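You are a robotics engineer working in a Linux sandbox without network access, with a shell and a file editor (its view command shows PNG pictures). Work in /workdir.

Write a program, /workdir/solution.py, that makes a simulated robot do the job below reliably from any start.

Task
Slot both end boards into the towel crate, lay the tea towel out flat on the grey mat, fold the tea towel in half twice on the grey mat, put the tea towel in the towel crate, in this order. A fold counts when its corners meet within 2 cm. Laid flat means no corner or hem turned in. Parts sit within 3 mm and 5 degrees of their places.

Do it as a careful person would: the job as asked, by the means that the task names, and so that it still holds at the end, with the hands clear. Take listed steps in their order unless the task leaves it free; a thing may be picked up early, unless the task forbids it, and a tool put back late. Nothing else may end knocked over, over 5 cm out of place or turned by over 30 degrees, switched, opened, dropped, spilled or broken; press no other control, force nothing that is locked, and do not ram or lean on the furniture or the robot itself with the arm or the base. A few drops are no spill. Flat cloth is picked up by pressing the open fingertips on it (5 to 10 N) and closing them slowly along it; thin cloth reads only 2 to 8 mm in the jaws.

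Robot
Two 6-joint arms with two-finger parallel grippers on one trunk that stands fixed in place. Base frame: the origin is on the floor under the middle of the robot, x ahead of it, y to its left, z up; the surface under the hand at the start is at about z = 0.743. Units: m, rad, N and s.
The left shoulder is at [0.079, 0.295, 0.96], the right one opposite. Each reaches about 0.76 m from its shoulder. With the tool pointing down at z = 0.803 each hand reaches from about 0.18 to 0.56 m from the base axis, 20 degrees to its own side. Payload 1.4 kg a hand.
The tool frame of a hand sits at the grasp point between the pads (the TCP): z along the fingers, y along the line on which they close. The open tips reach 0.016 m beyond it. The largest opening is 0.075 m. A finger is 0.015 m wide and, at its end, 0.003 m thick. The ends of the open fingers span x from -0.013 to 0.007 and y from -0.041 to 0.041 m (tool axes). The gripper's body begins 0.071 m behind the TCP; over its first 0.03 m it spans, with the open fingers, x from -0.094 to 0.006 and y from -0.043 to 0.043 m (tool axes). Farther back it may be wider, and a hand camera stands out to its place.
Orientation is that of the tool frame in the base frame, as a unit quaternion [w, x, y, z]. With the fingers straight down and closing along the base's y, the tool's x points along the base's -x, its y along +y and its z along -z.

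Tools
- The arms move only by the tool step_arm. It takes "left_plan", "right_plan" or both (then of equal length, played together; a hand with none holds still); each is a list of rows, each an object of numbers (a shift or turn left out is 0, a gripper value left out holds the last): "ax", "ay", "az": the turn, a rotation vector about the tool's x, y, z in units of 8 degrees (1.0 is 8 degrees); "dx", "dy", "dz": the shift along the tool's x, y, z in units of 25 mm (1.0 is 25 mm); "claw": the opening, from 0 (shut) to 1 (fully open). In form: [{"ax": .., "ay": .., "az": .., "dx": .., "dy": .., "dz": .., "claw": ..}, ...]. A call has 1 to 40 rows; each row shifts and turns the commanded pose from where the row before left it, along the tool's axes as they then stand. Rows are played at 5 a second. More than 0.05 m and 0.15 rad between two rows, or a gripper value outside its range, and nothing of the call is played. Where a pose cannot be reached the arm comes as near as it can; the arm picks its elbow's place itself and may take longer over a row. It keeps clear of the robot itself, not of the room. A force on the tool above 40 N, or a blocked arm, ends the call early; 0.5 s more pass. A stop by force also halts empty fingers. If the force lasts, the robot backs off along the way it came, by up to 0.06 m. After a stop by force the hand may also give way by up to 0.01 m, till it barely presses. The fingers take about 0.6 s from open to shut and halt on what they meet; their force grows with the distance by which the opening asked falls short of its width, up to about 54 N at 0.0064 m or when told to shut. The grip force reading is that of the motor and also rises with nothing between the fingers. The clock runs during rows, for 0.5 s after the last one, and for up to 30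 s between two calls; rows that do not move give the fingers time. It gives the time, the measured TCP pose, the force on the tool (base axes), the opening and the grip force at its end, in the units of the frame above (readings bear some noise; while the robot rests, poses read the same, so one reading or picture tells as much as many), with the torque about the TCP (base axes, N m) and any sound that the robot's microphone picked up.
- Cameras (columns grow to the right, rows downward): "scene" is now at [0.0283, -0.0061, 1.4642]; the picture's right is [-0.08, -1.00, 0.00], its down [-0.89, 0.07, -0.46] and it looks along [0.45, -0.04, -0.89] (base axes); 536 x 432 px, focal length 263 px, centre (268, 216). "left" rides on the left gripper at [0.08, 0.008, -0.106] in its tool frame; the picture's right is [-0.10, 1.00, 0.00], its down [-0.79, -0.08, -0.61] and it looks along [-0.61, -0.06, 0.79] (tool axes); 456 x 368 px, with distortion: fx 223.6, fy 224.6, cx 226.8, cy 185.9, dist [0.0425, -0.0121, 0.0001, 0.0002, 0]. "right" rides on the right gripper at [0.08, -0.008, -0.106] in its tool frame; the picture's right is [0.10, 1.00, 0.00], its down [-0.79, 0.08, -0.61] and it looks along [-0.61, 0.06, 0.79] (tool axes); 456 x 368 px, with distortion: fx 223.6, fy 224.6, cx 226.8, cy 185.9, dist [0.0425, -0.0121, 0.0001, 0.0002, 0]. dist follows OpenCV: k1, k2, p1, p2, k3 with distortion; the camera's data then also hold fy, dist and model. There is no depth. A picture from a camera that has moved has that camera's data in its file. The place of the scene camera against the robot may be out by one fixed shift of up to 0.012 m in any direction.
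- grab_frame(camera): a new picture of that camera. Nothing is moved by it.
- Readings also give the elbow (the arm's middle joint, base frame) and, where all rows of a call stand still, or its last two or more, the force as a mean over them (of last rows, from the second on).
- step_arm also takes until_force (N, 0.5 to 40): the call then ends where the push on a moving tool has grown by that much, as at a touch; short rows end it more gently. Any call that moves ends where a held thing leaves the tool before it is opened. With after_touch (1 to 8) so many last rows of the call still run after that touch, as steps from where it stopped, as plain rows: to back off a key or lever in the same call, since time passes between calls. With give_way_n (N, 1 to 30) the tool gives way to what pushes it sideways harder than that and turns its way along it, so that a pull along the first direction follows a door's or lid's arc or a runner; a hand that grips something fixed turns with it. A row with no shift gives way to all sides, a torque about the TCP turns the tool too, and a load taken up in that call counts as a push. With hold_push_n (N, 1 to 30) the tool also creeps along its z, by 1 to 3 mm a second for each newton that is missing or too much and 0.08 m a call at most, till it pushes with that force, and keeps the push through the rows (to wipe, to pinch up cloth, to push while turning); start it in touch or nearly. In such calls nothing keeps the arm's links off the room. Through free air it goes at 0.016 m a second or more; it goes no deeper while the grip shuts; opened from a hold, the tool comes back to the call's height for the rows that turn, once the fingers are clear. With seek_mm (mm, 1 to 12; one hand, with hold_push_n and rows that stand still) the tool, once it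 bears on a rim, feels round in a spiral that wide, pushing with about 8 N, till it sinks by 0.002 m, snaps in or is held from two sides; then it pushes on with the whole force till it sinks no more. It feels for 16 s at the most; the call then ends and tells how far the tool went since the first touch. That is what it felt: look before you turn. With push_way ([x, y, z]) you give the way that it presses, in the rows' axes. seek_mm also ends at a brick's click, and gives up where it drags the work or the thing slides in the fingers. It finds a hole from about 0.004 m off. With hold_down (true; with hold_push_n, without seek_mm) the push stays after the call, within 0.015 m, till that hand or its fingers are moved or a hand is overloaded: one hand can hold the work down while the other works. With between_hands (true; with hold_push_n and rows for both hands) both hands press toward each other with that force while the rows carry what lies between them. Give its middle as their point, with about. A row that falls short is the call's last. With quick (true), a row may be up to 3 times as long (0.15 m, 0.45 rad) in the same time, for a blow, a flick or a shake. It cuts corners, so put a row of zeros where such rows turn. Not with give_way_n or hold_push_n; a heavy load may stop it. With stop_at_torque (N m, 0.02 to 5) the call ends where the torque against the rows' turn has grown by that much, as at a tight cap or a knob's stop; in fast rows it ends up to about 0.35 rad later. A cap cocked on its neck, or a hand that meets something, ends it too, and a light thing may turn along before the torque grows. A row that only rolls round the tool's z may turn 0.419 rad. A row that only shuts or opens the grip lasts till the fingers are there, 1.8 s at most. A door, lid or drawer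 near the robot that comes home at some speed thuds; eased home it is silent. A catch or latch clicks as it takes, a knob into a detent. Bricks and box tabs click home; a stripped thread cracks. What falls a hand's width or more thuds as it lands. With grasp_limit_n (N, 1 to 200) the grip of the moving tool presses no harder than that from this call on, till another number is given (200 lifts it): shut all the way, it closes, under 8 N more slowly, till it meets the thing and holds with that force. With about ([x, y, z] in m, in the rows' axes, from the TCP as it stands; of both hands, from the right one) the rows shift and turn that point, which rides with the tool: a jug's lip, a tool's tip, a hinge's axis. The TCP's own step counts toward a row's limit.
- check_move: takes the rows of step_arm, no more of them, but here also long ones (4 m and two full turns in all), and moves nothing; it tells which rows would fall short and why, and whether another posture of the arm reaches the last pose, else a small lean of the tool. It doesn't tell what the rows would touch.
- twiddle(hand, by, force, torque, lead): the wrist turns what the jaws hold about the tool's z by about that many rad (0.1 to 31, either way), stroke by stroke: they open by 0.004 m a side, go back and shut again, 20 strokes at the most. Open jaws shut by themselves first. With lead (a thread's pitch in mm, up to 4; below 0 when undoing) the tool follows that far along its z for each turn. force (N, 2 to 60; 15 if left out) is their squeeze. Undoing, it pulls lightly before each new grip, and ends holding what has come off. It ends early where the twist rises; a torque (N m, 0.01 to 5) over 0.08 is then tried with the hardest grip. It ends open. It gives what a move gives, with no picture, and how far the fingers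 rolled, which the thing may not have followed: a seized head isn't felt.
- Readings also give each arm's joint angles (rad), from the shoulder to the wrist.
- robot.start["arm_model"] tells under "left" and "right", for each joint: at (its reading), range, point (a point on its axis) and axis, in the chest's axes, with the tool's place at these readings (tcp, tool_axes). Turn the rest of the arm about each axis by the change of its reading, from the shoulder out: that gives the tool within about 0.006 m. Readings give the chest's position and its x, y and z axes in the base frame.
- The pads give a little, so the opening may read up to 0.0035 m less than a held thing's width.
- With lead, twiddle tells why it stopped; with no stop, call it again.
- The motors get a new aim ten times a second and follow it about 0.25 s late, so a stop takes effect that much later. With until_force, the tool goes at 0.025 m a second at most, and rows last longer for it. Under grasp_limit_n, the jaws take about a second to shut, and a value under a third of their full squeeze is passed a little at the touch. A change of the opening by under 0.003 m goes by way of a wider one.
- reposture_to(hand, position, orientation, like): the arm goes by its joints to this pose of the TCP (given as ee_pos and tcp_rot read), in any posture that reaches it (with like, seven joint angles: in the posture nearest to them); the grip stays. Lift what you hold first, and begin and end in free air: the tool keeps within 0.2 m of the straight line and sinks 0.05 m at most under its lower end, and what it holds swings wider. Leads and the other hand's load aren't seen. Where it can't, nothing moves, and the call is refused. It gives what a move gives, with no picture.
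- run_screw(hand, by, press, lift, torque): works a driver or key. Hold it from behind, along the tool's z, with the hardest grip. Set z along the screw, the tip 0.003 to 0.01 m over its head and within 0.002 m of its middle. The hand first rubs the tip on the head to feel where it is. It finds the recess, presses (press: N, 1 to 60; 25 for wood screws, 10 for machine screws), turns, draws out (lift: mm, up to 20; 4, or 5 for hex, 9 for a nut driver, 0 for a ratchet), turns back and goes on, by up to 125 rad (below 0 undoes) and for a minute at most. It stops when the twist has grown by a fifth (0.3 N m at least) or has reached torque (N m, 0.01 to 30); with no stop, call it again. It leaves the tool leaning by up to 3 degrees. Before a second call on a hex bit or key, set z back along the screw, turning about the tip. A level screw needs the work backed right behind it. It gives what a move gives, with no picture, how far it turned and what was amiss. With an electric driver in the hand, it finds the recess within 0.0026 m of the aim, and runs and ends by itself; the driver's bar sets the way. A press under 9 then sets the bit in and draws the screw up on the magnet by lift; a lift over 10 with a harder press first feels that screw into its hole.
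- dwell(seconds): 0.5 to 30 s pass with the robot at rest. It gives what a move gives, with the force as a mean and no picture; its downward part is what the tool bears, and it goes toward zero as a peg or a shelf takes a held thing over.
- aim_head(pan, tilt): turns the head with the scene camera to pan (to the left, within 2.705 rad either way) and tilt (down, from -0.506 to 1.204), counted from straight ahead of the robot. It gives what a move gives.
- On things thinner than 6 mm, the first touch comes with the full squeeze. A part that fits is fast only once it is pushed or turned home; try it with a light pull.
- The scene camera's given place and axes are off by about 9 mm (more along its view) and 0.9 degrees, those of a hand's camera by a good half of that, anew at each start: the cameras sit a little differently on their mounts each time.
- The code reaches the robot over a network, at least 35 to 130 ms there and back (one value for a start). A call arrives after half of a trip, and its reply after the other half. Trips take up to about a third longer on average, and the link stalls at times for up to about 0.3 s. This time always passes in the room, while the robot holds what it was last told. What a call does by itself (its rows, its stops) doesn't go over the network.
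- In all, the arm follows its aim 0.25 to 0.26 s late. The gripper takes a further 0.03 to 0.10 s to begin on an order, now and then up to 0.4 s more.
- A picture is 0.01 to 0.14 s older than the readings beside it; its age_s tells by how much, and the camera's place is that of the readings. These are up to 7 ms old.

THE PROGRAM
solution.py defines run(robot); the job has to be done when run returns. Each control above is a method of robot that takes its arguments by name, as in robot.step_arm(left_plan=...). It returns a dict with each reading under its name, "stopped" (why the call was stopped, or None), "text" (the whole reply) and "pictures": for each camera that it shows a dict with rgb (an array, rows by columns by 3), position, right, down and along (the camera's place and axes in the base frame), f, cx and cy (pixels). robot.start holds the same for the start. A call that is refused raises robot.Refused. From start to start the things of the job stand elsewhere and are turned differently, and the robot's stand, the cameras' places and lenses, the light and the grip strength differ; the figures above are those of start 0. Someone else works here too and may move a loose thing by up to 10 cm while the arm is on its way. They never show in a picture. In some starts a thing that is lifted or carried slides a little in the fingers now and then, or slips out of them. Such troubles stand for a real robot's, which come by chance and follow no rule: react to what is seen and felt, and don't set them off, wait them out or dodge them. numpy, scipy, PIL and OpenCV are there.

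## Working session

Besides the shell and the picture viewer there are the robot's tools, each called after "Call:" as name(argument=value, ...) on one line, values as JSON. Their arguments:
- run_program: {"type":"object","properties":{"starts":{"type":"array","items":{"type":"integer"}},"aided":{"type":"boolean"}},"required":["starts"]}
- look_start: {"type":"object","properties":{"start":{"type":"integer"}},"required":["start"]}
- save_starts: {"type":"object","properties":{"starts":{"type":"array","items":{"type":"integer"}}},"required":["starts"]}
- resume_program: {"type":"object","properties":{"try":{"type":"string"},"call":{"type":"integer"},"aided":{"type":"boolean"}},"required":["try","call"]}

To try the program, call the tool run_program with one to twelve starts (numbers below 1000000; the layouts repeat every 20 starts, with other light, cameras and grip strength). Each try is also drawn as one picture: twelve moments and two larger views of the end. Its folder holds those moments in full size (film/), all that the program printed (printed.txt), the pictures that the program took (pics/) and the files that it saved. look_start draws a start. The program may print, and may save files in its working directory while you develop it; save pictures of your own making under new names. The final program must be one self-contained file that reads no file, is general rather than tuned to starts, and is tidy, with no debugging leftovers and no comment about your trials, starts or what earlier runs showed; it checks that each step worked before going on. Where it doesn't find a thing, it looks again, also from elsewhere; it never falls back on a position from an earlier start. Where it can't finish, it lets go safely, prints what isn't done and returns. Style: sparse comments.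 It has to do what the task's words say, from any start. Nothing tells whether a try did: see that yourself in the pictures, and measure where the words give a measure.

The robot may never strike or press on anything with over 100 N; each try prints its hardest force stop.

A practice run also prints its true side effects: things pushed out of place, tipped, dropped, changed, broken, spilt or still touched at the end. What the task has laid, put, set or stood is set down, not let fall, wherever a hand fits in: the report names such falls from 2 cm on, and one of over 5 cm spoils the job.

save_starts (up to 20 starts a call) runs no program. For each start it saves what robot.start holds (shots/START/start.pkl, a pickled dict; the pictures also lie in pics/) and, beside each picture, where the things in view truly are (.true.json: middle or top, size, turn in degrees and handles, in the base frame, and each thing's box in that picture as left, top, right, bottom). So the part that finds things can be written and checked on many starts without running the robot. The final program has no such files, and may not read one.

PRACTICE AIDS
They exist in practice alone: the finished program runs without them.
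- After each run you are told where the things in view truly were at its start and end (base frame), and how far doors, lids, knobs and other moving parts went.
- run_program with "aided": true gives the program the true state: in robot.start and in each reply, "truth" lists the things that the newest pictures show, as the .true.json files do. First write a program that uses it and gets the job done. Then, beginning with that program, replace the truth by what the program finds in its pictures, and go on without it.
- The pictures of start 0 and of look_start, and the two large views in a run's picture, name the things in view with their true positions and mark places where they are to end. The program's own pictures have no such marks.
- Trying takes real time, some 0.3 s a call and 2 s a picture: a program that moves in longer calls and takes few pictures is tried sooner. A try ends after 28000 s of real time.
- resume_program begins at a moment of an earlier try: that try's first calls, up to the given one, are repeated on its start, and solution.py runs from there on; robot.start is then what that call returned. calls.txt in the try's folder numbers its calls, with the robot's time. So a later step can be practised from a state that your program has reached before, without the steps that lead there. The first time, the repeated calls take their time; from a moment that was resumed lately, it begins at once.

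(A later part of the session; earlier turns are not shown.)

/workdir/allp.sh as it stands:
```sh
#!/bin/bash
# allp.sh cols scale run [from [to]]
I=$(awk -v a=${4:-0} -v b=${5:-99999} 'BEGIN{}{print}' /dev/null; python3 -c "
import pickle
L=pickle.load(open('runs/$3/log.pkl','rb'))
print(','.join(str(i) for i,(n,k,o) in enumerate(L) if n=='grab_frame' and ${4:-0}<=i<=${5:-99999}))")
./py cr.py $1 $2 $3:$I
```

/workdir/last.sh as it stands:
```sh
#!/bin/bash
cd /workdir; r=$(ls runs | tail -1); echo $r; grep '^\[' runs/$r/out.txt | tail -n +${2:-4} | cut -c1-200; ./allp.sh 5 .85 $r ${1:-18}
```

Call:
resume_program(try="018_start1", call=257, aided=true)

```text
start 1: the program ran to its end; ended at 566 s after 44 calls; force stops 0; side effects: none; picture: runs/030_start1/film.png
truly, at the start (base frame, m): end board middle [0.223, 0.329, 0.778], turned -82.0 degrees; end board middle [0.273, 0.336, 0.778], turned -82.0 degrees; tea towel middle [0.498, 0.309, 0.759], its own corners [[0.451, 0.386, 0.741], [0.403, 0.274, 0.741], [0.595, 0.3, 0.741], [0.554, 0.376, 0.741]], 24% lying open; grey mat top [0.445, -0.07, 0.743], turned -90.0 degrees; towel crate top [0.405, -0.465, 0.748], turned -90.0 degrees; board rest middle [0.248, 0.332, 0.75], turned -82.0 degrees
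truly, at the end (base frame, m): end board middle [0.234, -0.469, 0.781], turned 90.0 degrees; end board middle [0.564, -0.473, 0.781], turned -90.0 degrees; tea towel middle [0.408, -0.043, 0.748], its own corners [[0.32, 0.06, 0.744], [0.352, 0.058, 0.744], [0.343, 0.058, 0.745], [0.32, 0.057, 0.744]], 27% lying open; grey mat top [0.445, -0.07, 0.743], turned -90.0 degrees; towel crate top [0.4, -0.47, 0.748], turned -91.0 degrees; board rest middle [0.247, 0.332, 0.75], turned -82.0 degrees; towel crate middle [0.4, -0.47, 0.77], turned -91.0 degrees
! 2 start 1.03 [433, 439, 307, 310] [[-215, -155], [-219, 153], [216, 154], [217, -153]] spread 533
! 15 FOLD1 0.52 [316, 317, 219, 213] [[155, -1], [-158, 2], [-157, 3], [159, -4]] spread 318
! 44 FOLD2 0.29 [214, 221, 180, 172] [[2, 14], [0, -18], [0, -9], [-1, 14]] spread 32
wall 173 cpu 6
```

```bash
/workdir/last.sh
```

```text
030_start1
[15 524s] lay cost 0.9482 0 [472, -32, 740] {'left': -5, 'right': -5}
[19 535s] pinch {'right': ([416, -67], 60, 0.036, 0.0, 'c0:260', 0.0019)}
[24 546s] pinch {'left': ([492, 61], -119, 0.05, 0.0, 'c0:142', 0.0028)}
[26 547s] scooped 421 0
[31 553s] taut 0.0164 0.1934
[33 553s] leading x {'left': -1.0, 'right': -1.0}
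[35 555s] hanging [[227, 67, 810], [257, 64, 797], [254, 66, 791], [229, 64, 795]] 0.13
```

View /workdir/tmp/v.png

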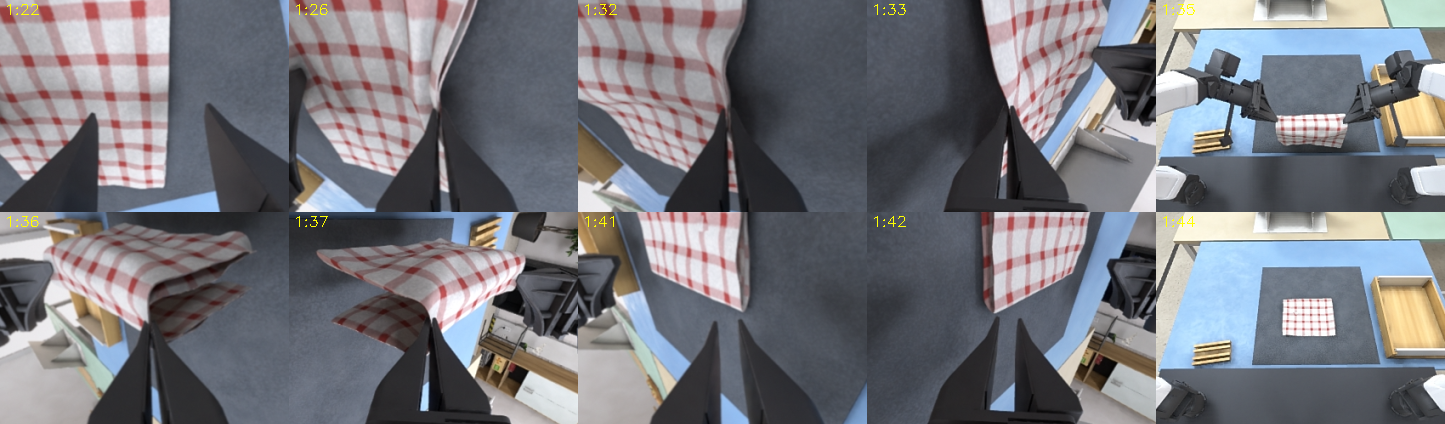

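```bash
cd /workdir && ls && wc -l src/*.py && cat src/a_core.py
```

```text
allp.sh
build.py
calls.py
cr.py
ed.py
fake.py
last.sh
lib.py
mk
mkall
mkres
pics
py
replay.py
runs
sh.py
shots
solution.py
src
start0
tc.sh
tipcr.py
tmp
tools.py
viz.py
   264 src/a_core.py
   197 src/b_motion.py
   165 src/c_edges.py
   310 src/d_world.py
   300 src/e_boards.py
   100 src/e_outline.py
   328 src/f_cloth.py
   199 src/g_spread.py
   105 src/h_fold.py
    61 src/z_dev.py
  2029 total
"""Slots two end boards into a crate, then spreads, folds and stows a tea towel."""
import copy
import itertools
import re

import cv2
import numpy as np
from scipy import ndimage, optimize
from scipy.spatial.transform import Rotation

HANDS = ("left", "right")
SIDE = {"left": 1.0, "right": -1.0}
OTHER = {"left": "right", "right": "left"}
UP = np.array([0.0, 0.0, 1.0])
TIP = 0.016
PLATFORM = np.array([0.156, 0.83])


class Failed(Exception):
    """A step could not be done."""


# ---------------------------------------------------------------- geometry

def unit(v):
    v = np.asarray(v, float)
    return v / max(np.linalg.norm(v), 1e-12)


def norm(v):
    return float(np.linalg.norm(v))


def turn(vector):
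    return cv2.Rodrigues(np.asarray(vector, float))[0]


def turn_vector(matrix):
    return Rotation.from_matrix(matrix).as_rotvec()


def wrap(angle, period=2 * np.pi):
    return (angle + period / 2) % period - period / 2


def heading(v):
    return float(np.arctan2(v[1], v[0]))


def level(angle):
    return np.array([np.cos(angle), np.sin(angle), 0.0])


def at(xy, z):
    return np.array([xy[0], xy[1], z], float)


def pose(position, rotation=np.eye(3)):
    matrix = np.eye(4)
    matrix[:3, :3] = rotation
    matrix[:3, 3] = position
    return matrix


def inverse(frame):
    return pose(-frame[:3, :3].T @ frame[:3, 3], frame[:3, :3].T)


def apply(frame, points):
    return np.asarray(points, float) @ frame[:3, :3].T + frame[:3, 3]


def shifted(frame, by):
    return pose(frame[:3, 3] + by, frame[:3, :3])


def nudged(frame, by):
    """A frame shifted and turned about its own origin along the outer axes."""
    return pose(frame[:3, 3] + by[:3], turn(by[3:6]) @ frame[:3, :3])


def blend(a, b, share):
    spin = turn_vector(a[:3, :3].T @ b[:3, :3])
    return pose(a[:3, 3] + share * (b[:3, 3] - a[:3, 3]), a[:3, :3] @ turn(share * spin))


def gap(a, b):
    return norm(a[:3, 3] - b[:3, 3]), norm(turn_vector(a[:3, :3].T @ b[:3, :3]))


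def downward(yaw=0.0, lean=0.0, toward=None):
    """Fingers down, the camera looking along yaw; the tips then swing by lean toward a heading."""
    swing = np.cross(level(yaw if toward is None else toward), UP)
    return turn(lean * swing) @ turn(yaw * UP) @ np.diag([-1.0, 1.0, -1.0])


# ---------------------------------------------------------------- kinematics

class Arm:
    """Closed-form inverse kinematics: a swivel, three joints in one plane, a side swing and a roll."""

    def __init__(self, model, chest):
        self.used = [i for i, axis in enumerate(model["axis"]) if norm(axis) > 0.5]
        self.rest = np.array(model["at"])[self.used]
        self.range = np.array(model["range"])[self.used]
        self.points = points = apply(chest, np.array(model["point"])[self.used])
        self.axes = axes = np.array([chest[:3, :3] @ unit(model["axis"][i]) for i in self.used])
        self.tool = chest @ pose(model["tcp"], Rotation.from_matrix(np.array(model["tool_axes"]).T).as_matrix())
        self.base = points[0]
        wrist = points[5] + axes[5] * ((points[4] - points[5]) @ axes[5])
        self.wrist = apply(inverse(self.tool), wrist)
        out = level(heading(wrist - self.base))
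        self.shoulder = np.array([(points[1] - self.base) @ out, points[1, 2]])
        self.links = [norm(points[2] - points[1]), norm(points[3] - points[2]), norm(wrist - points[3])]
        across = np.cross(UP, out)
        swing = unit(np.cross(wrist - points[3], across))
        self.signs = np.sign([axes[0] @ UP, *(axes[1:4] @ across), axes[4] @ swing, axes[5] @ self.tool[:3, 2]])
        self.zero = self.rest - self.signs * self.angles(self.tool)

    def angles(self, tool):
        wrist = apply(tool, self.wrist)
        swivel = heading(wrist - self.base)
        out = level(swivel)
        across = np.array([-out[1], out[0], 0.0])
        pointing = tool[:3, 2]
        pitch = np.arctan2(pointing @ out, pointing[2])
        reach = np.array([(wrist - self.base) @ out, wrist[2]]) - self.shoulder
        reach -= self.links[2] * np.array([np.sin(pitch), np.cos(pitch)])
        upper, fore = self.links[:2]
        cosine = np.clip((reach @ reach - upper ** 2 - fore ** 2) / (2 * upper * fore), -0.999, 0.987)
        elbow = np.arccos(cosine)
        lift = np.arctan2(*reach) - np.arctan2(fore * np.sin(elbow), upper + fore * cosine)
        swing = UP * np.sin(pitch) - out * np.cos(pitch)
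        roll = np.arctan2(tool[:3, 1] @ swing, -tool[:3, 0] @ swing)
        return np.array([swivel, lift, elbow, pitch - lift - elbow, np.arcsin(np.clip(pointing @ across, -1, 1)), roll])

    def joints(self, tool):
        middle = self.range.mean(1)
        return middle + wrap(self.zero + self.signs * self.angles(tool) - middle)

    def room(self, tool):
        """How far (rad) a pose stays from the ends of the joints; below zero it is out of reach."""
        joints = self.joints(tool)
        return float(min((joints - self.range[:, 0]).min(), (self.range[:, 1] - joints).min(), (joints[2] - 0.41) / 1.7))

    def nearest(self, tool):
        """The pose itself, or one close to it that the joints allow."""
        return tool if self.room(tool) > 0.01 else self.forward(self.joints(tool).clip(self.range[:, 0] + 0.01, self.range[:, 1] - 0.01))

    def chain(self, joints):
        """The places and axes of the joints, and the pose of the tool."""
        frame, points, axes = np.eye(4), [], []
        for point, axis, angle in zip(self.points, self.axes, joints - self.rest):
            points.append(apply(frame, point))
            axes.append(frame[:3, :3] @ axis)
            spin = turn(axis * angle)
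            frame = frame @ pose(point - spin @ point, spin)
        return np.array(points), np.array(axes), frame @ self.tool

    def forward(self, joints):
        return self.chain(joints)[2]

    def balls(self, tool, width):
        """Balls (x, y, z, radius) that cover the hand and then the forearm."""
        joints = self.chain(self.joints(tool))[0]
        hand = np.array([(0, 0, 0, 0.014 + 0.4 * width), (-0.02, 0, -0.04, 0.033 + 0.4 * width), (-0.044, 0, -0.085, 0.055),
                         (-0.044, 0, -0.135, 0.048), (0.035, 0, -0.12, 0.025), (0.087, 0, -0.113, 0.03)])
        centres = np.vstack([apply(tool, hand[:, :3]), joints[4], np.linspace(joints[3], joints[2], 5)])
        return np.c_[centres, np.r_[hand[:, 3], np.full(6, 0.057)]]

    def off_trunk(self, tool, width):
        """How far the arm stays from the robot's mast, its platform and the arm's own column."""
        balls = self.balls(tool, width)
        mast = np.linalg.norm(np.maximum(np.abs(balls[:, :2]) - (0.145, 0.07), 0), axis=1) - np.minimum(balls[:, 3], 0.045)
        above = np.maximum(balls[:7, 2] - self.shoulder[1], 0)
        column = np.linalg.norm(np.c_[balls[:7, :2] - self.base[:2], above], axis=1) - balls[:7, 3] - 0.075
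        fingers = apply(tool, [(x, side * (width / 2 + 0.027), TIP) for x in (-0.094, 0.007) for side in (-1, 1)])
        balls = np.vstack([balls[2:], np.c_[fingers, np.zeros(4)]])
        beyond = balls[:, [0, 2]] - PLATFORM
        platform = np.linalg.norm(np.maximum(beyond, 0), axis=1) + np.minimum(beyond.max(1), 0) - balls[:, 3]
        return float(min(mast.min(), column.min(), platform.min()))

    def bearing(self, point):
        return heading(np.asarray(point)[:2] - self.base[:2])


def apart(balls, others):
    """The gap between two sets of balls; leading axes broadcast."""
    a, b = balls[..., :, None, :], others[..., None, :, :]
    return (np.linalg.norm(a[..., :3] - b[..., :3], axis=-1) - a[..., 3] - b[..., 3]).min((-1, -2))


class Drift:
    """A Kalman filter for how far a hand lies from its readings: tool, joint zeros, sag and arm base."""

    def __init__(self, arm, wrist=(0.0, 0.0)):
        self.arm = arm
        self.settled = False
        self.values = np.r_[-0.0007, 0, -0.0018, np.zeros(6), wrist, 0, np.radians([-1.2, -0.6, -1.9, -5.7]), 0.002, 0, -0.003, 0, -0.015, 0]
        spread = np.r_[0.0006, 0.0006, 0.0015, np.radians([0.4, 0.4, 0.4, 0.7, 0.7, 0.7, 2, 2, 2, 1, 1, 1, 1.5]),
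                       0.014, 0.012, 0.003, 0.006, 0.006, 0.015]
        self.doubt = np.diag(spread ** 2)
        self.noise = np.diag(np.r_[np.full(3, 0.0007), np.full(3, 0.002)] ** 2)

    def slopes(self, told):
        points, axes, _ = self.arm.chain(self.arm.joints(told))
        swings = np.c_[np.cross(axes, told[:3, 3] - points), axes].T
        levers = np.cross(axes, apply(told, (-0.044, 0, -0.1)) - points)[:, 2]
        base = np.eye(6)
        base[:3, 3:] = np.cross(np.eye(3), told[:3, 3] - self.arm.base).T
        return np.hstack([np.kron(np.eye(2), told[:3, :3]), swings, (swings * levers)[:, 1:5], base])

    def true(self, told):
        return nudged(told, self.slopes(told) @ self.values)

    def told(self, true):
        guess = nudged(true, -self.slopes(true) @ self.values)
        return nudged(true, -self.slopes(guess) @ self.values)

    def covariance(self, told):
        slopes = self.slopes(told)
        return slopes @ self.doubt @ slopes.T + self.noise

    def learn(self, told, change, left_over):
        """Takes in that the hand was found off by change, with that covariance left over."""
        before = self.covariance(told)
        gain = self.doubt @ self.slopes(told).T @ np.linalg.inv(before)
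        self.values = self.values + gain @ change
        self.doubt = self.doubt - gain @ (before - left_over) @ gain.T


# ---------------------------------------------------------------- pictures

class View:
    """A picture, freed of lens distortion, with the pose of its camera."""

    def __init__(self, picture):
        self.lens = np.array([[picture["f"], 0, picture["cx"] - 0.5],
                              [0, picture.get("fy", picture["f"]), picture["cy"] - 0.5], [0, 0, 1.0]])
        self.rgb = np.ascontiguousarray(picture["rgb"], np.uint8)
        if picture.get("dist") is not None:
            size = self.rgb.shape[1::-1]
            maps = cv2.initUndistortRectifyMap(self.lens, np.array(picture["dist"], float), None, self.lens, size, cv2.CV_32FC1)
            self.rgb = cv2.remap(self.rgb, *maps, cv2.INTER_CUBIC, borderMode=cv2.BORDER_REPLICATE)
        axes = np.array([picture["right"], picture["down"], picture["along"]]).T
        self.told = pose(picture["position"], Rotation.from_matrix(axes).as_matrix())
        self.pose = self.told
        self.smooth = cv2.GaussianBlur(self.rgb.astype(np.float32), (0, 0), 0.7)
        self.hidden = np.zeros(self.rgb.shape[:2], np.uint8)
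        self.agreement = 0.0

    def project(self, points, camera=None):
        local = apply(inverse(self.pose if camera is None else camera), points)
        return (local / np.maximum(local[..., 2:], 1e-3)) @ self.lens[:2].T

    def rays(self, pixels, camera=None):
        pixels = np.asarray(pixels, float)
        local = np.concatenate([pixels, np.ones_like(pixels[..., :1])], -1) @ np.linalg.inv(self.lens).T
        return local @ (self.pose if camera is None else camera)[:3, :3].T

    def on_level(self, pixels, z, camera=None):
        origin = (self.pose if camera is None else camera)[:3, 3]
        rays = self.rays(pixels, camera)
        return origin + rays * (z - origin[2]) / np.minimum(rays[..., 2:], -1e-3)
```

```bash
cd /workdir && cat src/b_motion.py
```

```text
# ---------------------------------------------------------------- motion

OPENING = 0.075
EMPTY = 0.0008
CRUISE = 0.92
ROW_KEYS = ("dx", "dy", "dz", "ax", "ay", "az")
ROW_UNITS = np.repeat([0.025, np.radians(8)], 3)


class Halted(Failed):
    """A move ended before its last row."""


def row_between(a, b):
    step = inverse(a) @ b
    return dict(zip(ROW_KEYS, (np.r_[step[:3, 3], turn_vector(step[:3, :3])] / ROW_UNITS).round(5).tolist()))


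def row_step(row):
    values = ROW_UNITS * [row.get(key, 0.0) for key in ROW_KEYS]
    return pose(values[:3], turn(values[3:]))


def subdivided(tracks, longest):
    """Puts in rows wherever a step of a hand shifts or turns farther than one row may."""
    finer = {hand: track[:1] for hand, track in tracks.items()}
    for legs in zip(*(zip(track, track[1:]) for track in tracks.values())):
        count = int(max(max(gap(a[0], b[0]) / longest) for a, b in legs)) + 1
        for track, ((a, _), (b, width)) in zip(finer.values(), legs):
            track += [(blend(a, b, part / count), width) for part in range(1, count + 1)]
    return finer


def paced(paths, speed, spin):
    """Resamples the hands' paths together into one pose a row."""
    legs = max(map(len, paths.values())) - 1
    paths = {hand: path + path[-1:] * (legs + 1 - len(path)) for hand, path in paths.items()}
    seconds = [max(max(np.divide(gap(*path[leg:leg + 2]), (speed, spin))) for path in paths.values()) + 1e-6 for leg in range(legs)]
    clock = np.r_[0, np.cumsum(seconds)]
    places = np.interp(np.linspace(0, clock[-1], int(5 * clock[-1]) + 2)[1:], clock, np.arange(legs + 1)).clip(0, legs - 1e-9)
    return {hand: [blend(*path[int(place):int(place) + 2], place % 1) for place in places] for hand, path in paths.items()}


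class Body:
    """The robot, moved through true poses in the base frame."""

    def __init__(self, robot):
        self.robot = robot
        self.state = robot.start
        chest = pose(self.state["chest position"], np.array(self.state["chest axes"]).T)
        self.arms = {hand: Arm(robot.start["arm_model"][hand], chest) for hand in HANDS}
        self.drift = {hand: Drift(arm) for hand, arm in self.arms.items()}
        self.command = {hand: self.told(hand) for hand in HANDS}

    def told(self, hand):
        w, x, y, z = self.state[hand + "_tcp_rot"]
        return pose(self.state[hand + "_ee_pos"], Rotation.from_quat([x, y, z, w]).as_matrix())

    def tool(self, hand):
        return self.drift[hand].true(self.told(hand))

    def aim(self, hand):
        return self.drift[hand].true(self.command[hand])

    def width(self, hand):
        return self.state[hand + "_grip_width"]

    def force(self, hand):
        return np.array(self.state[hand + "_wrist_force"])

    def look(self, camera):
        return View(self.robot.grab_frame(camera=camera)["pictures"][camera])

    def play(self, rows, **options):
        """Plays rows of step_arm and returns why they ended early, if they did."""
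        try:
            self.state = self.robot.step_arm(**{hand + "_plan": plan for hand, plan in rows.items()}, **options)
        except self.robot.Refused as refusal:
            raise Failed(f"a move was refused: {refusal}") from refusal
        reason = self.state["stopped"] or next((f"{key}: {self.state[key]}" for key in self.state if "out of reach" in key), None)
        for hand, plan in rows.items():
            self.command[hand] = self.told(hand) if reason else np.linalg.multi_dot([self.command[hand], *map(row_step, plan)])
        return reason

    def jaws(self, widths, **options):
        self.play({hand: [{"claw": width / OPENING}, {}] for hand, width in widths.items()}, **options)

    def step(self, tracks, **options):
        """Plays one row for each pose and opening (None keeps it) of the hands' tracks."""
        tracks = {hand: [(self.arms[hand].nearest(self.drift[hand].told(tool)), width) for tool, width in track] for hand, track in tracks.items()}
        longest = np.array([0.048, 0.145]) * (3 if options.get("quick") else 1)
        while any(tracks.values()):
            tracks = subdivided({hand: [(self.command[hand], None), *track] for hand, track in tracks.items()}, longest)
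            rows = {hand: [row_between(last, told) | ({} if width is None else {"claw": float(np.clip(width / OPENING, 0, 1))})
                           for (last, _), (told, width) in zip(track, track[1:41])] for hand, track in tracks.items()}
            holding = [hand for hand in HANDS if EMPTY < self.width(hand) < 0.02 and self.state[hand + "_grip_force"] > 10]
            reason = self.play(rows, **options)
            if reason and ("left the tool" not in reason or any(self.width(hand) < EMPTY for hand in holding)):
                raise Halted(reason)
            played = int(re.search(r"\d+", f"{reason} 40")[0])
            tracks = {hand: track[1 + max(played, 1):] for hand, track in tracks.items()}

    def follow(self, paths, speed=0.2, spin=0.6, width=None, **options):
        """Leads the hands together through their lists of poses."""
        paths = paced({hand: [self.aim(hand), *path] for hand, path in paths.items()}, speed, spin)
        widths = width if isinstance(width, dict) else dict.fromkeys(paths, width)
        self.step({hand: [(tool, widths[hand]) for tool in path] for hand, path in paths.items()}, **options)

    def move(self, hand, *path, **options):
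        self.follow({hand: path}, **options)

    def sink(self, hand, push):
        """How far below a surface the command must lie for the soft arm to push with that force."""
        return 0.003 + 0.0042 * push * norm((self.told(hand)[:3, 3] - self.arms[hand].base)[:2])

    def astray(self, hand):
        """How far, sideways, the hand has come to rest from its command."""
        return at((self.told(hand) - self.command[hand])[:3, 3], 0.0)

    def room(self, hand, tool):
        return self.arms[hand].room(self.drift[hand].told(tool))

    def off_trunk(self, hand, tool, width=0.0):
        return self.arms[hand].off_trunk(self.drift[hand].told(tool), width)

    def in_reach(self, hand, goal, about=(0, 0, 0)):
        """The pose, leaned about a point of the tool as far as the arm's reach or the trunk demands."""
        arm, point = self.arms[hand], apply(goal, about)
        swing = np.cross(level(arm.bearing(point)), UP)
        found = []
        for lean in np.radians([*range(0, -27 * int(point[0] < 0.35), -3), *range(0, 110, 2)]):
            rotation = turn(lean * swing) @ goal[:3, :3]
            leaned = pose(point - rotation @ about, rotation)
            if arm.room(leaned) > 0 and self.room(hand, leaned) > 0.08:
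                found.append((self.off_trunk(hand, leaned, self.width(hand)), leaned))
                if found[-1][0] > 0.01 or len(found) > 9:
                    break
        if not found:
            raise Failed(f"the {hand} hand cannot reach {point.round(2)}")
        return max(found, key=lambda option: option[0])[1]

    def risen(self, hand, tool):
        return self.in_reach(hand, shifted(tool, UP * (CRUISE - tool[2, 3]))) if tool[2, 3] < CRUISE else tool

    def waiting(self, hand, swivel=0.0):
        angle = SIDE[hand] * swivel
        return pose(at(self.arms[hand].base + 0.29 * level(angle), 0.97), downward(angle))

    def route(self, hand, *stops):
        """Joint-wise from stop to stop, kept at the cruising height."""
        arm = self.arms[hand]
        joints = [arm.joints(stop) for stop in stops]
        between = [arm.forward(q) for a, b in zip(joints, joints[1:]) for q in np.linspace(a, b, 12 // (len(stops) - 1) + 1)[1:]]
        return [self.risen(hand, tool) if tool[2, 3] < CRUISE - 0.01 else tool for tool in between]

    def between_arms(self, paths):
        """The least gap between the arms along paths of equal length."""
        return float(apart(*(np.array([self.arms[hand].balls(tool, self.width(hand)) for tool in paths.get(hand, [self.tool(hand)])])
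                             for hand in HANDS)).min())

    def clearance(self, paths):
        trunk = min(self.off_trunk(hand, tool, self.width(hand)) for hand, path in paths.items() for tool in path)
        return min(trunk, self.between_arms(paths) - 0.008)

    def aloft(self, tools):
        """Poses at the cruising height over these, moved aside where the arms would meet there."""
        for aside in (0.0, 0.03, 0.06, 0.09):
            risen = {hand: self.risen(hand, shifted(tool, (0, SIDE[hand] * aside, 0))) for hand, tool in tools.items()}
            if self.between_arms({hand: [tool] for hand, tool in risen.items()}) > 0.04:
                break
        return risen

    def travel(self, goals, width=None, speed=0.22):
        """Up, across and down to the goals, by the first way that keeps the arms clear."""
        starts, ends = self.aloft({hand: self.aim(hand) for hand in goals}), self.aloft(goals)
        enough = min(0.015, self.clearance({hand: [starts[hand], ends[hand]] for hand in goals}) - 0.004)
        ways = []
        for detours, late in itertools.product(((), HANDS[:1], HANDS[1:], HANDS), (None, *HANDS)):
            paths = {}
            for hand in goals:
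                route = self.route(hand, starts[hand], *[self.waiting(hand)] * (hand in detours), ends[hand])
                paths[hand] = [starts[hand]] * 8 + route if hand == late else [starts[hand]] + route + route[-1:] * 7
            ways.append((self.clearance(paths), paths))
            if ways[-1][0] > enough:
                break
        room, paths = max(ways, key=lambda way: way[0])
        if room < enough - 0.02:
            raise Failed("the arms have no clear way")
        self.follow({hand: path + [goals[hand]] for hand, path in paths.items()}, speed=speed, spin=0.68, width=width)

    def park(self, hands=HANDS):
        goals = {hand: self.waiting(hand, 1.1) for hand in hands}
        goals = {hand: goal for hand, goal in goals.items() if gap(self.tool(hand), goal)[0] > 0.06}
        if goals:
            self.travel(goals)
```

```bash
cd /workdir && cat src/f_cloth.py
```

```text
# ---------------------------------------------------------------- handling cloth

PINCH = np.array([0.0, 0.0, TIP])
V = dict(width=0.04, margin=0.012, inset=0.012, kind=0, push=11.0, sweep=0.03, edge=0.006, tilt=0.38, hover=0.006, splay=0.9, scoop=0.042, lead=0.008, held=0.006, nip=0.028, over=1, crease=0.045, shake=0, order=0, press=6)


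def tips_at(point, rotation):
    return pose(point - rotation @ PINCH, rotation)


def laying(way, depth, skim=0.1):
    """The offsets by which cloth that hangs that deep is laid along way. Its hem skims the ground first, so that it trails."""
    touch = depth - 0.035
    stops = [(touch + 0.01 + skim, depth + 0.025), (touch + 0.01, touch), (0.02, 0.025), (0.0, 0.018)]
    return [UP * rise - way * back for a, b in zip(stops, stops[1:]) for back, rise in np.linspace(a, b, 4)]


def conveying(holds, middle, across):
    """The holds, moved together so that the line between their marks gets that middle and that heading toward the left hand."""
    left, right = (at(holds[hand].mark.point, 0) for hand in HANDS)
    motion = pose(at(middle, 0), turn(UP * wrap(across - heading(left - right)))) @ pose(-(left + right) / 2)
    return {hand: hold.moved(motion) for hand, hold in holds.items()}


class Hold:
    """A pinch that ends at point: one finger comes in along inward, or both evenly. It is aimed by mark, a point of the rim."""

    push = 11.0

    def __init__(self, point, inward, width, mark=None, cost=0.0, even=False):
        self.point, self.inward, self.width, self.mark, self.cost = at(point, MAT_Z), inward, width, mark, cost
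        self.even, self.sides, self.rotation, self.balls = even, (-1, 1), None, None

    def moved(self, motion):
        hold = Hold(self.point, motion[:3, :3] @ self.inward, self.width, even=self.even)
        hold.point, hold.rotation, hold.sides = apply(motion, self.point), motion[:3, :3] @ self.rotation, self.sides
        return hold

    def tilted(self, angle):
        return turn(angle * np.cross(self.inward, UP)) @ self.rotation

    def tilt(self, opened):
        return 0.0

    def awkward(self, outward, lean):
        return (lean - 0.1) ** 2

    def pose(self, opened=1.0, rise=0.0, outward=0.0):
        rotation = self.tilted(self.tilt(opened))
        lift = rise + np.abs(rotation[2, :2]) @ (0.007, opened * self.width / 2)
        return tips_at(self.point - self.inward * (outward + (0 if self.even else opened * self.width / 2)) + UP * lift, rotation)


class Scoop(Hold):
    """A pinch of all layers at an edge: the outer finger slides in on the ground, and the hand tilts to keep it there."""

    push = 4.0

    def __init__(self, mark):
        super().__init__(mark.point + V['scoop'] * mark.inward, mark.inward, V['scoop'] + 0.008, mark)

    def tilt(self, opened):
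        return min(V['hover'] / (opened * self.width + 1e-6), V['tilt'])

    def awkward(self, outward, lean):
        return 5 * lean ** 2 + 4 * max(self.inward @ outward - 0.3, 0)


class Nip(Hold):
    """A pinch round a crease."""

    def __init__(self, mark):
        super().__init__(mark.point + V['nip'] * mark.inward, mark.inward, V['nip'] + 0.008, mark)

    def tilt(self, opened):
        return 0.02


class Hands:
    """What the two hands can do with cloth."""

    def __init__(self, world):
        self.world, self.body = world, world.body

    def tip(self, hand):
        return apply(self.body.tool(hand), PINCH)

    def holds(self, hand):
        return EMPTY < self.body.width(hand) < 0.025

    def outline(self):
        return Outline(Chart(self.world.overview(), CLOTH_Z, self.world.frames["table"][:3, 3] - (0.04, 0, 0), (0.78, 1.2), 0.002))

    def close_up(self, hand, point):
        return Outline(Chart(self.world.peek(hand), CLOTH_Z, point, 0.22, 0.001))

    def eased(self, hand, tool):
        """A pose with the fingertips where they are, turned and leaned till the arm can take it."""
        point = apply(tool, PINCH)
        roll = wrap(heading(-tool[:3, 0]) - self.body.arms[hand].bearing(point))
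        for limit in (2.1, 1.9, 1.7, 1.4):
            turned = tips_at(point, turn(UP * (np.clip(roll, -limit, limit) - roll)) @ tool[:3, :3])
            if abs(self.body.arms[hand].joints(turned)[5]) < 1.9:
                break
        return self.body.in_reach(hand, turned, PINCH)

    def spaced(self, tools):
        """Reachable poses with the fingertips where they are, the hands leaning apart as far as they must."""
        options, points = [], {hand: apply(tool, PINCH) for hand, tool in tools.items()}
        for lean in np.arange(0, min(1.0, 0.01 + 6 * min(max(point[2] - MAT_Z, 0) for point in points.values())), 0.12):
            poses = {}
            for hand, point in points.items():
                swing = np.cross(unit(points.get(OTHER[hand], point) - point), UP)
                poses[hand] = self.eased(hand, tips_at(point, turn(lean * swing) @ tools[hand][:3, :3]))
            options.append((self.body.between_arms({hand: [tool] for hand, tool in poses.items()}), poses))
            if len(tools) < 2 or options[-1][0] > 0.022:
                break
        return max(options, key=lambda option: option[0])[1]

    def paths(self, stops):
        stops = [self.spaced(tools) for tools in stops]
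        return {hand: [tools[hand] for tools in stops] for hand in stops[0]}

    def posed(self, hand, holds):
        """The ways in which the hand can take these holds."""
        arm, drift, able = self.body.arms[hand], self.body.drift[hand], []
        for hold, side, lean in itertools.product(holds, (-1, 1), np.radians(range(-20, 41, 5))):
            option = copy.copy(hold)
            option.sides, option.rotation = (side,), downward(heading(hold.inward) + side * np.pi / 2, lean)
            if side not in hold.sides or arm.room(option.pose()) < 0:
                continue
            told = drift.told(option.pose())
            reach = min(arm.room(shifted(told, UP * 0.04)), arm.room(drift.told(option.pose(0, 0.02))))
            if reach < 0.04:
                continue
            room = min(arm.off_trunk(shifted(told, -UP * 0.015), hold.width), self.world.off_things(option.pose(), hold.width))
            if room > 0.004:
                option.balls = arm.balls(option.pose(0.5), hold.width)
                option.cost += 30 * max(0.02 - room, 0) + 2 * max(0.15 - reach, 0) + 0.03 * arm.joints(told)[5] ** 2
                option.cost += hold.awkward(level(arm.bearing(hold.point)), lean)
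                able.append(option)
        return able

    def choose(self, holds):
        """The cheapest hold for each hand that keeps the arms apart, and the cost; None if there is none."""
        able = {hand: self.posed(hand, options) for hand, options in holds.items()}
        if not all(able.values()):
            return None, np.inf
        balls = [np.array([hold.balls for hold in able[hand]] if hand in able else
                          [self.body.arms[hand].balls(self.body.tool(hand), self.body.width(hand))]) for hand in HANDS]
        left, right = (np.array([hold.cost for hold in able[hand]] if hand in able else [0.0]) for hand in HANDS)
        room = apart(balls[0][:, None], balls[1][None])
        cost = np.where(room > 0.012, left[:, None] + right[None] + 30 * np.maximum(0.03 - room, 0), np.inf)
        best = dict(zip(HANDS, np.unravel_index(cost.argmin(), cost.shape)))
        return ({hand: able[hand][best[hand]] for hand in able} if np.isfinite(cost.min()) else None), cost.min()

    def chosen(self, holds):
        holds, _ = self.choose(holds)
        if holds is None:
            raise Failed("the towel is out of reach")
        return holds

    def aim(self, hand, hold):
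        """Sets a hold right by a look from close by."""
        outline, mark = self.close_up(hand, hold.point), hold.mark
        corners = [corner for corner in outline.corners if norm(corner.point - mark.point) < 0.025 and corner.inward @ mark.inward > 0.8]
        if mark.quality > 0 and corners:
            shift = corners[0].point - mark.point
        elif outline.clear[tuple(np.int32(outline.chart.cell(mark.point)))]:
            shift = mark.inward * max((outline.edge(mark.point, mark.inward, 0.03).point - mark.point) @ mark.inward, -0.012)
        else:
            shift = np.zeros(3)
        hold.point, hold.mark = hold.point + shift, Corner(mark.point + shift, mark.inward, mark.quality)

    def approach(self, holds):
        """Brings the fingertips just over their holds; returns by how much each hand's command must be set off."""
        body = self.body
        above = self.spaced({hand: hold.pose(rise=0.05) for hand, hold in holds.items()})
        if all(gap(body.tool(hand), above[hand])[0] < 0.07 and gap(body.tool(hand), above[hand])[1] < 0.4 for hand in holds):
            body.follow({hand: [tool] for hand, tool in above.items()}, width=OPENING)
        else:
            body.travel(above, width=OPENING)
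        for hand, hold in holds.items():
            self.aim(hand, hold)
        body.follow({hand: [hold.pose(rise=0.02)] for hand, hold in holds.items()}, 0.07, width={hand: hold.width for hand, hold in holds.items()})
        return {hand: -0.7 * body.astray(hand) for hand in holds}

    def pinch(self, holds, tries=3):
        """Presses the open fingertips on the cloth, shuts them and lifts a little; a hand that gets none tries wider."""
        body, tracks = self.body, {}
        for hand, offset in self.approach(holds).items():
            hold, sink = holds[hand], body.sink(hand, holds[hand].push)
            steps = [(1, rise) for rise in (0.008, 0, -sink / 2, -sink, -sink, -sink)]
            steps += [(share, -sink) for share in (*np.linspace(1, 0, 11)[1:], 0)] + [(0, rise) for rise in (-sink / 2, 0.005, 0.02)]
            tracks[hand] = [(shifted(hold.pose(share, rise), offset), share * hold.width) for share, rise in steps]
        body.step(tracks)
        note('pinch', {h: (mm(v.point[:2]), round(np.degrees(heading(v.inward))), round(v.width, 3), round(float(v.mark.quality), 2), nearest_corner(self.world, v.mark.point), body.width(h)) for h, v in holds.items()})
        missed = {hand: hold for hand, hold in holds.items() if body.width(hand) < 0.0013}
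        if missed and tries > 1:
            body.jaws(dict.fromkeys(missed, 0.04))
            for hold in missed.values():
                wider = min(0.012, OPENING - hold.width)
                hold.point = hold.point + hold.inward * wider * (not hold.even) + hold.mark.inward * 0.003
                hold.width += wider
            self.pinch(missed, tries - 1)
        self.check(holds)

    def scoop(self, hand, hold):
        """Takes up all layers at an edge: where one stays on the ground, the rest is put back and it is tried again."""
        body = self.body
        for _ in range(4):
            self.pinch({hand: hold})
            body.move(hand, self.eased(hand, hold.pose(0, 0.035, 0.008)), speed=0.08)
            outline = self.close_up(hand, hold.mark.point)
            offsets = (outline.chart.points - hold.mark.point) @ np.array([hold.inward, np.cross(UP, hold.inward)]).T
            place = (np.abs(offsets - (0.009, 0)) < (0.007, 0.015)).all(-1) & outline.chart.seen
            note('scooped', place.sum(), (place & outline.mask).sum())
            if (place & outline.mask).sum() < 0.3 * place.sum():
                return
            body.step({hand: [(hold.pose(*step), step[0] * hold.width) for step in
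                              ((0, 0.03, 0.012), (0, 0.01, 0.02), (0, 0.004, 0.025), (0.4, 0.004, 0.025), (0.4, 0.004, 0.035), (0.4, 0.03, 0.035))]})
        raise Failed("a layer of the towel stays behind")

    def check(self, hands):
        for hand in hands:
            if not self.holds(hand):
                raise Failed(f"the {hand} hand holds no cloth")

    def carry(self, lines, rotations, speed=0.18):
        """Leads the fingertips through lists of points while the hands turn evenly to their rotations."""
        body, stops = self.body, list(zip(*lines.values()))
        turns = {hand: (body.aim(hand), pose((0, 0, 0), rotations[hand])) for hand in lines}
        body.follow(self.paths([{hand: tips_at(np.array(point), blend(*turns[hand], count / len(stops))[:3, :3]) for hand, point in zip(lines, points)}
                                for count, points in enumerate(stops, 1)]), speed=speed)
        self.check(lines)

    def span(self):
        return norm(self.tip("left") - self.tip("right"))

    def swing(self, ends, rotations, speed=0.18):
        """Carries cloth to these points, rising before it travels, without stretching it between the hands."""
        starts = {hand: self.tip(hand) for hand in ends}
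        first, last = (sum(points.values()) / len(points) for points in (starts, ends))
        lines = {}
        for hand in ends:
            a, b = starts[hand] - first, ends[hand] - last
            lines[hand] = [first + (last - first) * share ** np.array([1.5, 1.5, 1])
                           + np.interp(share, (0, 1), (norm(a), norm(b))) * level(heading(a) + share * wrap(heading(b) - heading(a)))
                           for share in np.linspace(0, 1, 8)[1:]]
        self.carry(lines, rotations, speed)

    def strain(self, goals, line):
        """How hard it is for the arms to lay cloth along a line."""
        body = self.body
        try:
            paths = self.paths([{hand: tips_at(goal.point + offset, goal.rotation) for hand, goal in goals.items()}
                                for offset in (line[0], line[4], at(-1.5 * line[-4], 0))])
        except Failed:
            return np.inf
        room = min(body.clearance(paths), *(self.world.off_things(path[-1], 0.025) for path in paths.values()))
        leans = np.max([[gap(tool, goals[hand].pose())[1] for tool in path] for hand, path in paths.items()], axis=0)
        return leans ** 2 @ (0.4, 0.4, 1.0) + 40 * max(0.014 - room, 0) + 5 * (room < 0.004)

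    def lay(self, goals, line, dev=False):
        rotations = {hand: goal.rotation for hand, goal in goals.items()}
        self.swing({hand: goal.point + line[0] + UP * 0.02 for hand, goal in goals.items()}, rotations)
        dev_look(self.world, 'hanging')
        if dev: self.body.look('left'), self.body.look('right')
        self.carry({hand: goal.point + line for hand, goal in goals.items()}, rotations, 0.12)

    def tauten(self, step=0.012):
        """Draws the hands apart till the cloth between them is taut; returns its span."""
        body, way = self.body, unit(self.tip("left") - self.tip("right"))
        for _ in range(20):
            body.step({hand: [(shifted(body.aim(hand), SIDE[hand] * step * way), None)] for hand in HANDS})
            self.check(HANDS)
            lag = (body.astray("right") - body.astray("left")) @ way
            if lag > 0.011 or self.span() > norm(TOWEL):
                break
        body.step({hand: [(shifted(body.aim(hand), -SIDE[hand] * (lag / 2 + 0.004) * way), None)] for hand in HANDS})
        note('taut', lag, self.span())
        return self.span()

    def rise(self, hands, by=0.06):
        body = self.body
        body.follow(self.paths([{hand: shifted(body.aim(hand), UP * by) for hand in hands}]), speed=0.12)

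    def let_go(self, hands):
        self.body.jaws(dict.fromkeys(hands, 0.045))
        self.rise(hands)

    def unpinch(self, holds):
        """Sets pinched corners down and draws their pleats out again."""
        tracks = {}
        for hand, hold in holds.items():
            low = -self.body.sink(hand, V['press'])
            steps = [(0, 0.01, -0.006), (0, 0.003, -0.014), (0, low / 2, -0.016), (0, low, -0.016), (0, low, -0.016)]
            steps += [(share, low, -0.016) for share in np.linspace(0, 1, 6)[1:]]
            steps += [(1, low, outward) for outward in (-0.008, 0, 0.008, 0.016, 0.016)] + [(1, 0.005, 0.016), (1, 0.02, 0.016)]
            tracks[hand] = [(hold.pose(*step), step[0] * hold.width) for step in steps]
        self.body.step(tracks)
        self.rise(holds, 0.045)

    def leave_crease(self, holds, way, sweep):
        """Sets a pinched crease down and tips it over along way."""
        steps = [(0.008, 0, None), (0.004, 0, None), (0.004, 0, 0.012), (0.004, 0, 0.024), (0.006, 0, 0.024)]
        steps += [(0.009, sweep * share, None) for share in (0.33, 0.67, 1, 1)] + [(0.03, sweep, None)]
        self.body.step({hand: [(self.eased(hand, shifted(hold.pose(0, rise), way * on)), width) for rise, on, width in steps]
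                        for hand, hold in holds.items()})
        self.rise(holds, 0.045)

    def slip_off(self, holds):
        """Sets held edges down and draws the fingers out from under them."""
        steps = [(0.01, 0, None), (0.006, 0, None), (0.009, 0, 0.014), (0.009, 0.01, None), (0.009, 0.02, None), (0.009, 0.03, None), (0.02, 0.045, None)]
        self.body.step({hand: [(self.eased(hand, hold.pose(0, rise, outward)), width) for rise, outward, width in steps] for hand, hold in holds.items()})
        self.rise(holds, 0.045)

    def stroke(self, holds, shifts):
        """Presses the fingertips on the cloth and draws it along the ground."""
        tracks = {}
        for hand, offset in self.approach(holds).items():
            low = -self.body.sink(hand, V['press'])
            steps = [(0.008, 0), (0, 0), (low, 0), (low, 0), *((low, share) for share in (0, 0.25, 0.5, 0.75, 1, 1)), (0.005, 1), (0.02, 1)]
            tracks[hand] = [(shifted(holds[hand].pose(1, rise), offset + share * shifts[hand]), None) for rise, share in steps]
        self.body.step(tracks)
        self.rise(holds, 0.045)
```

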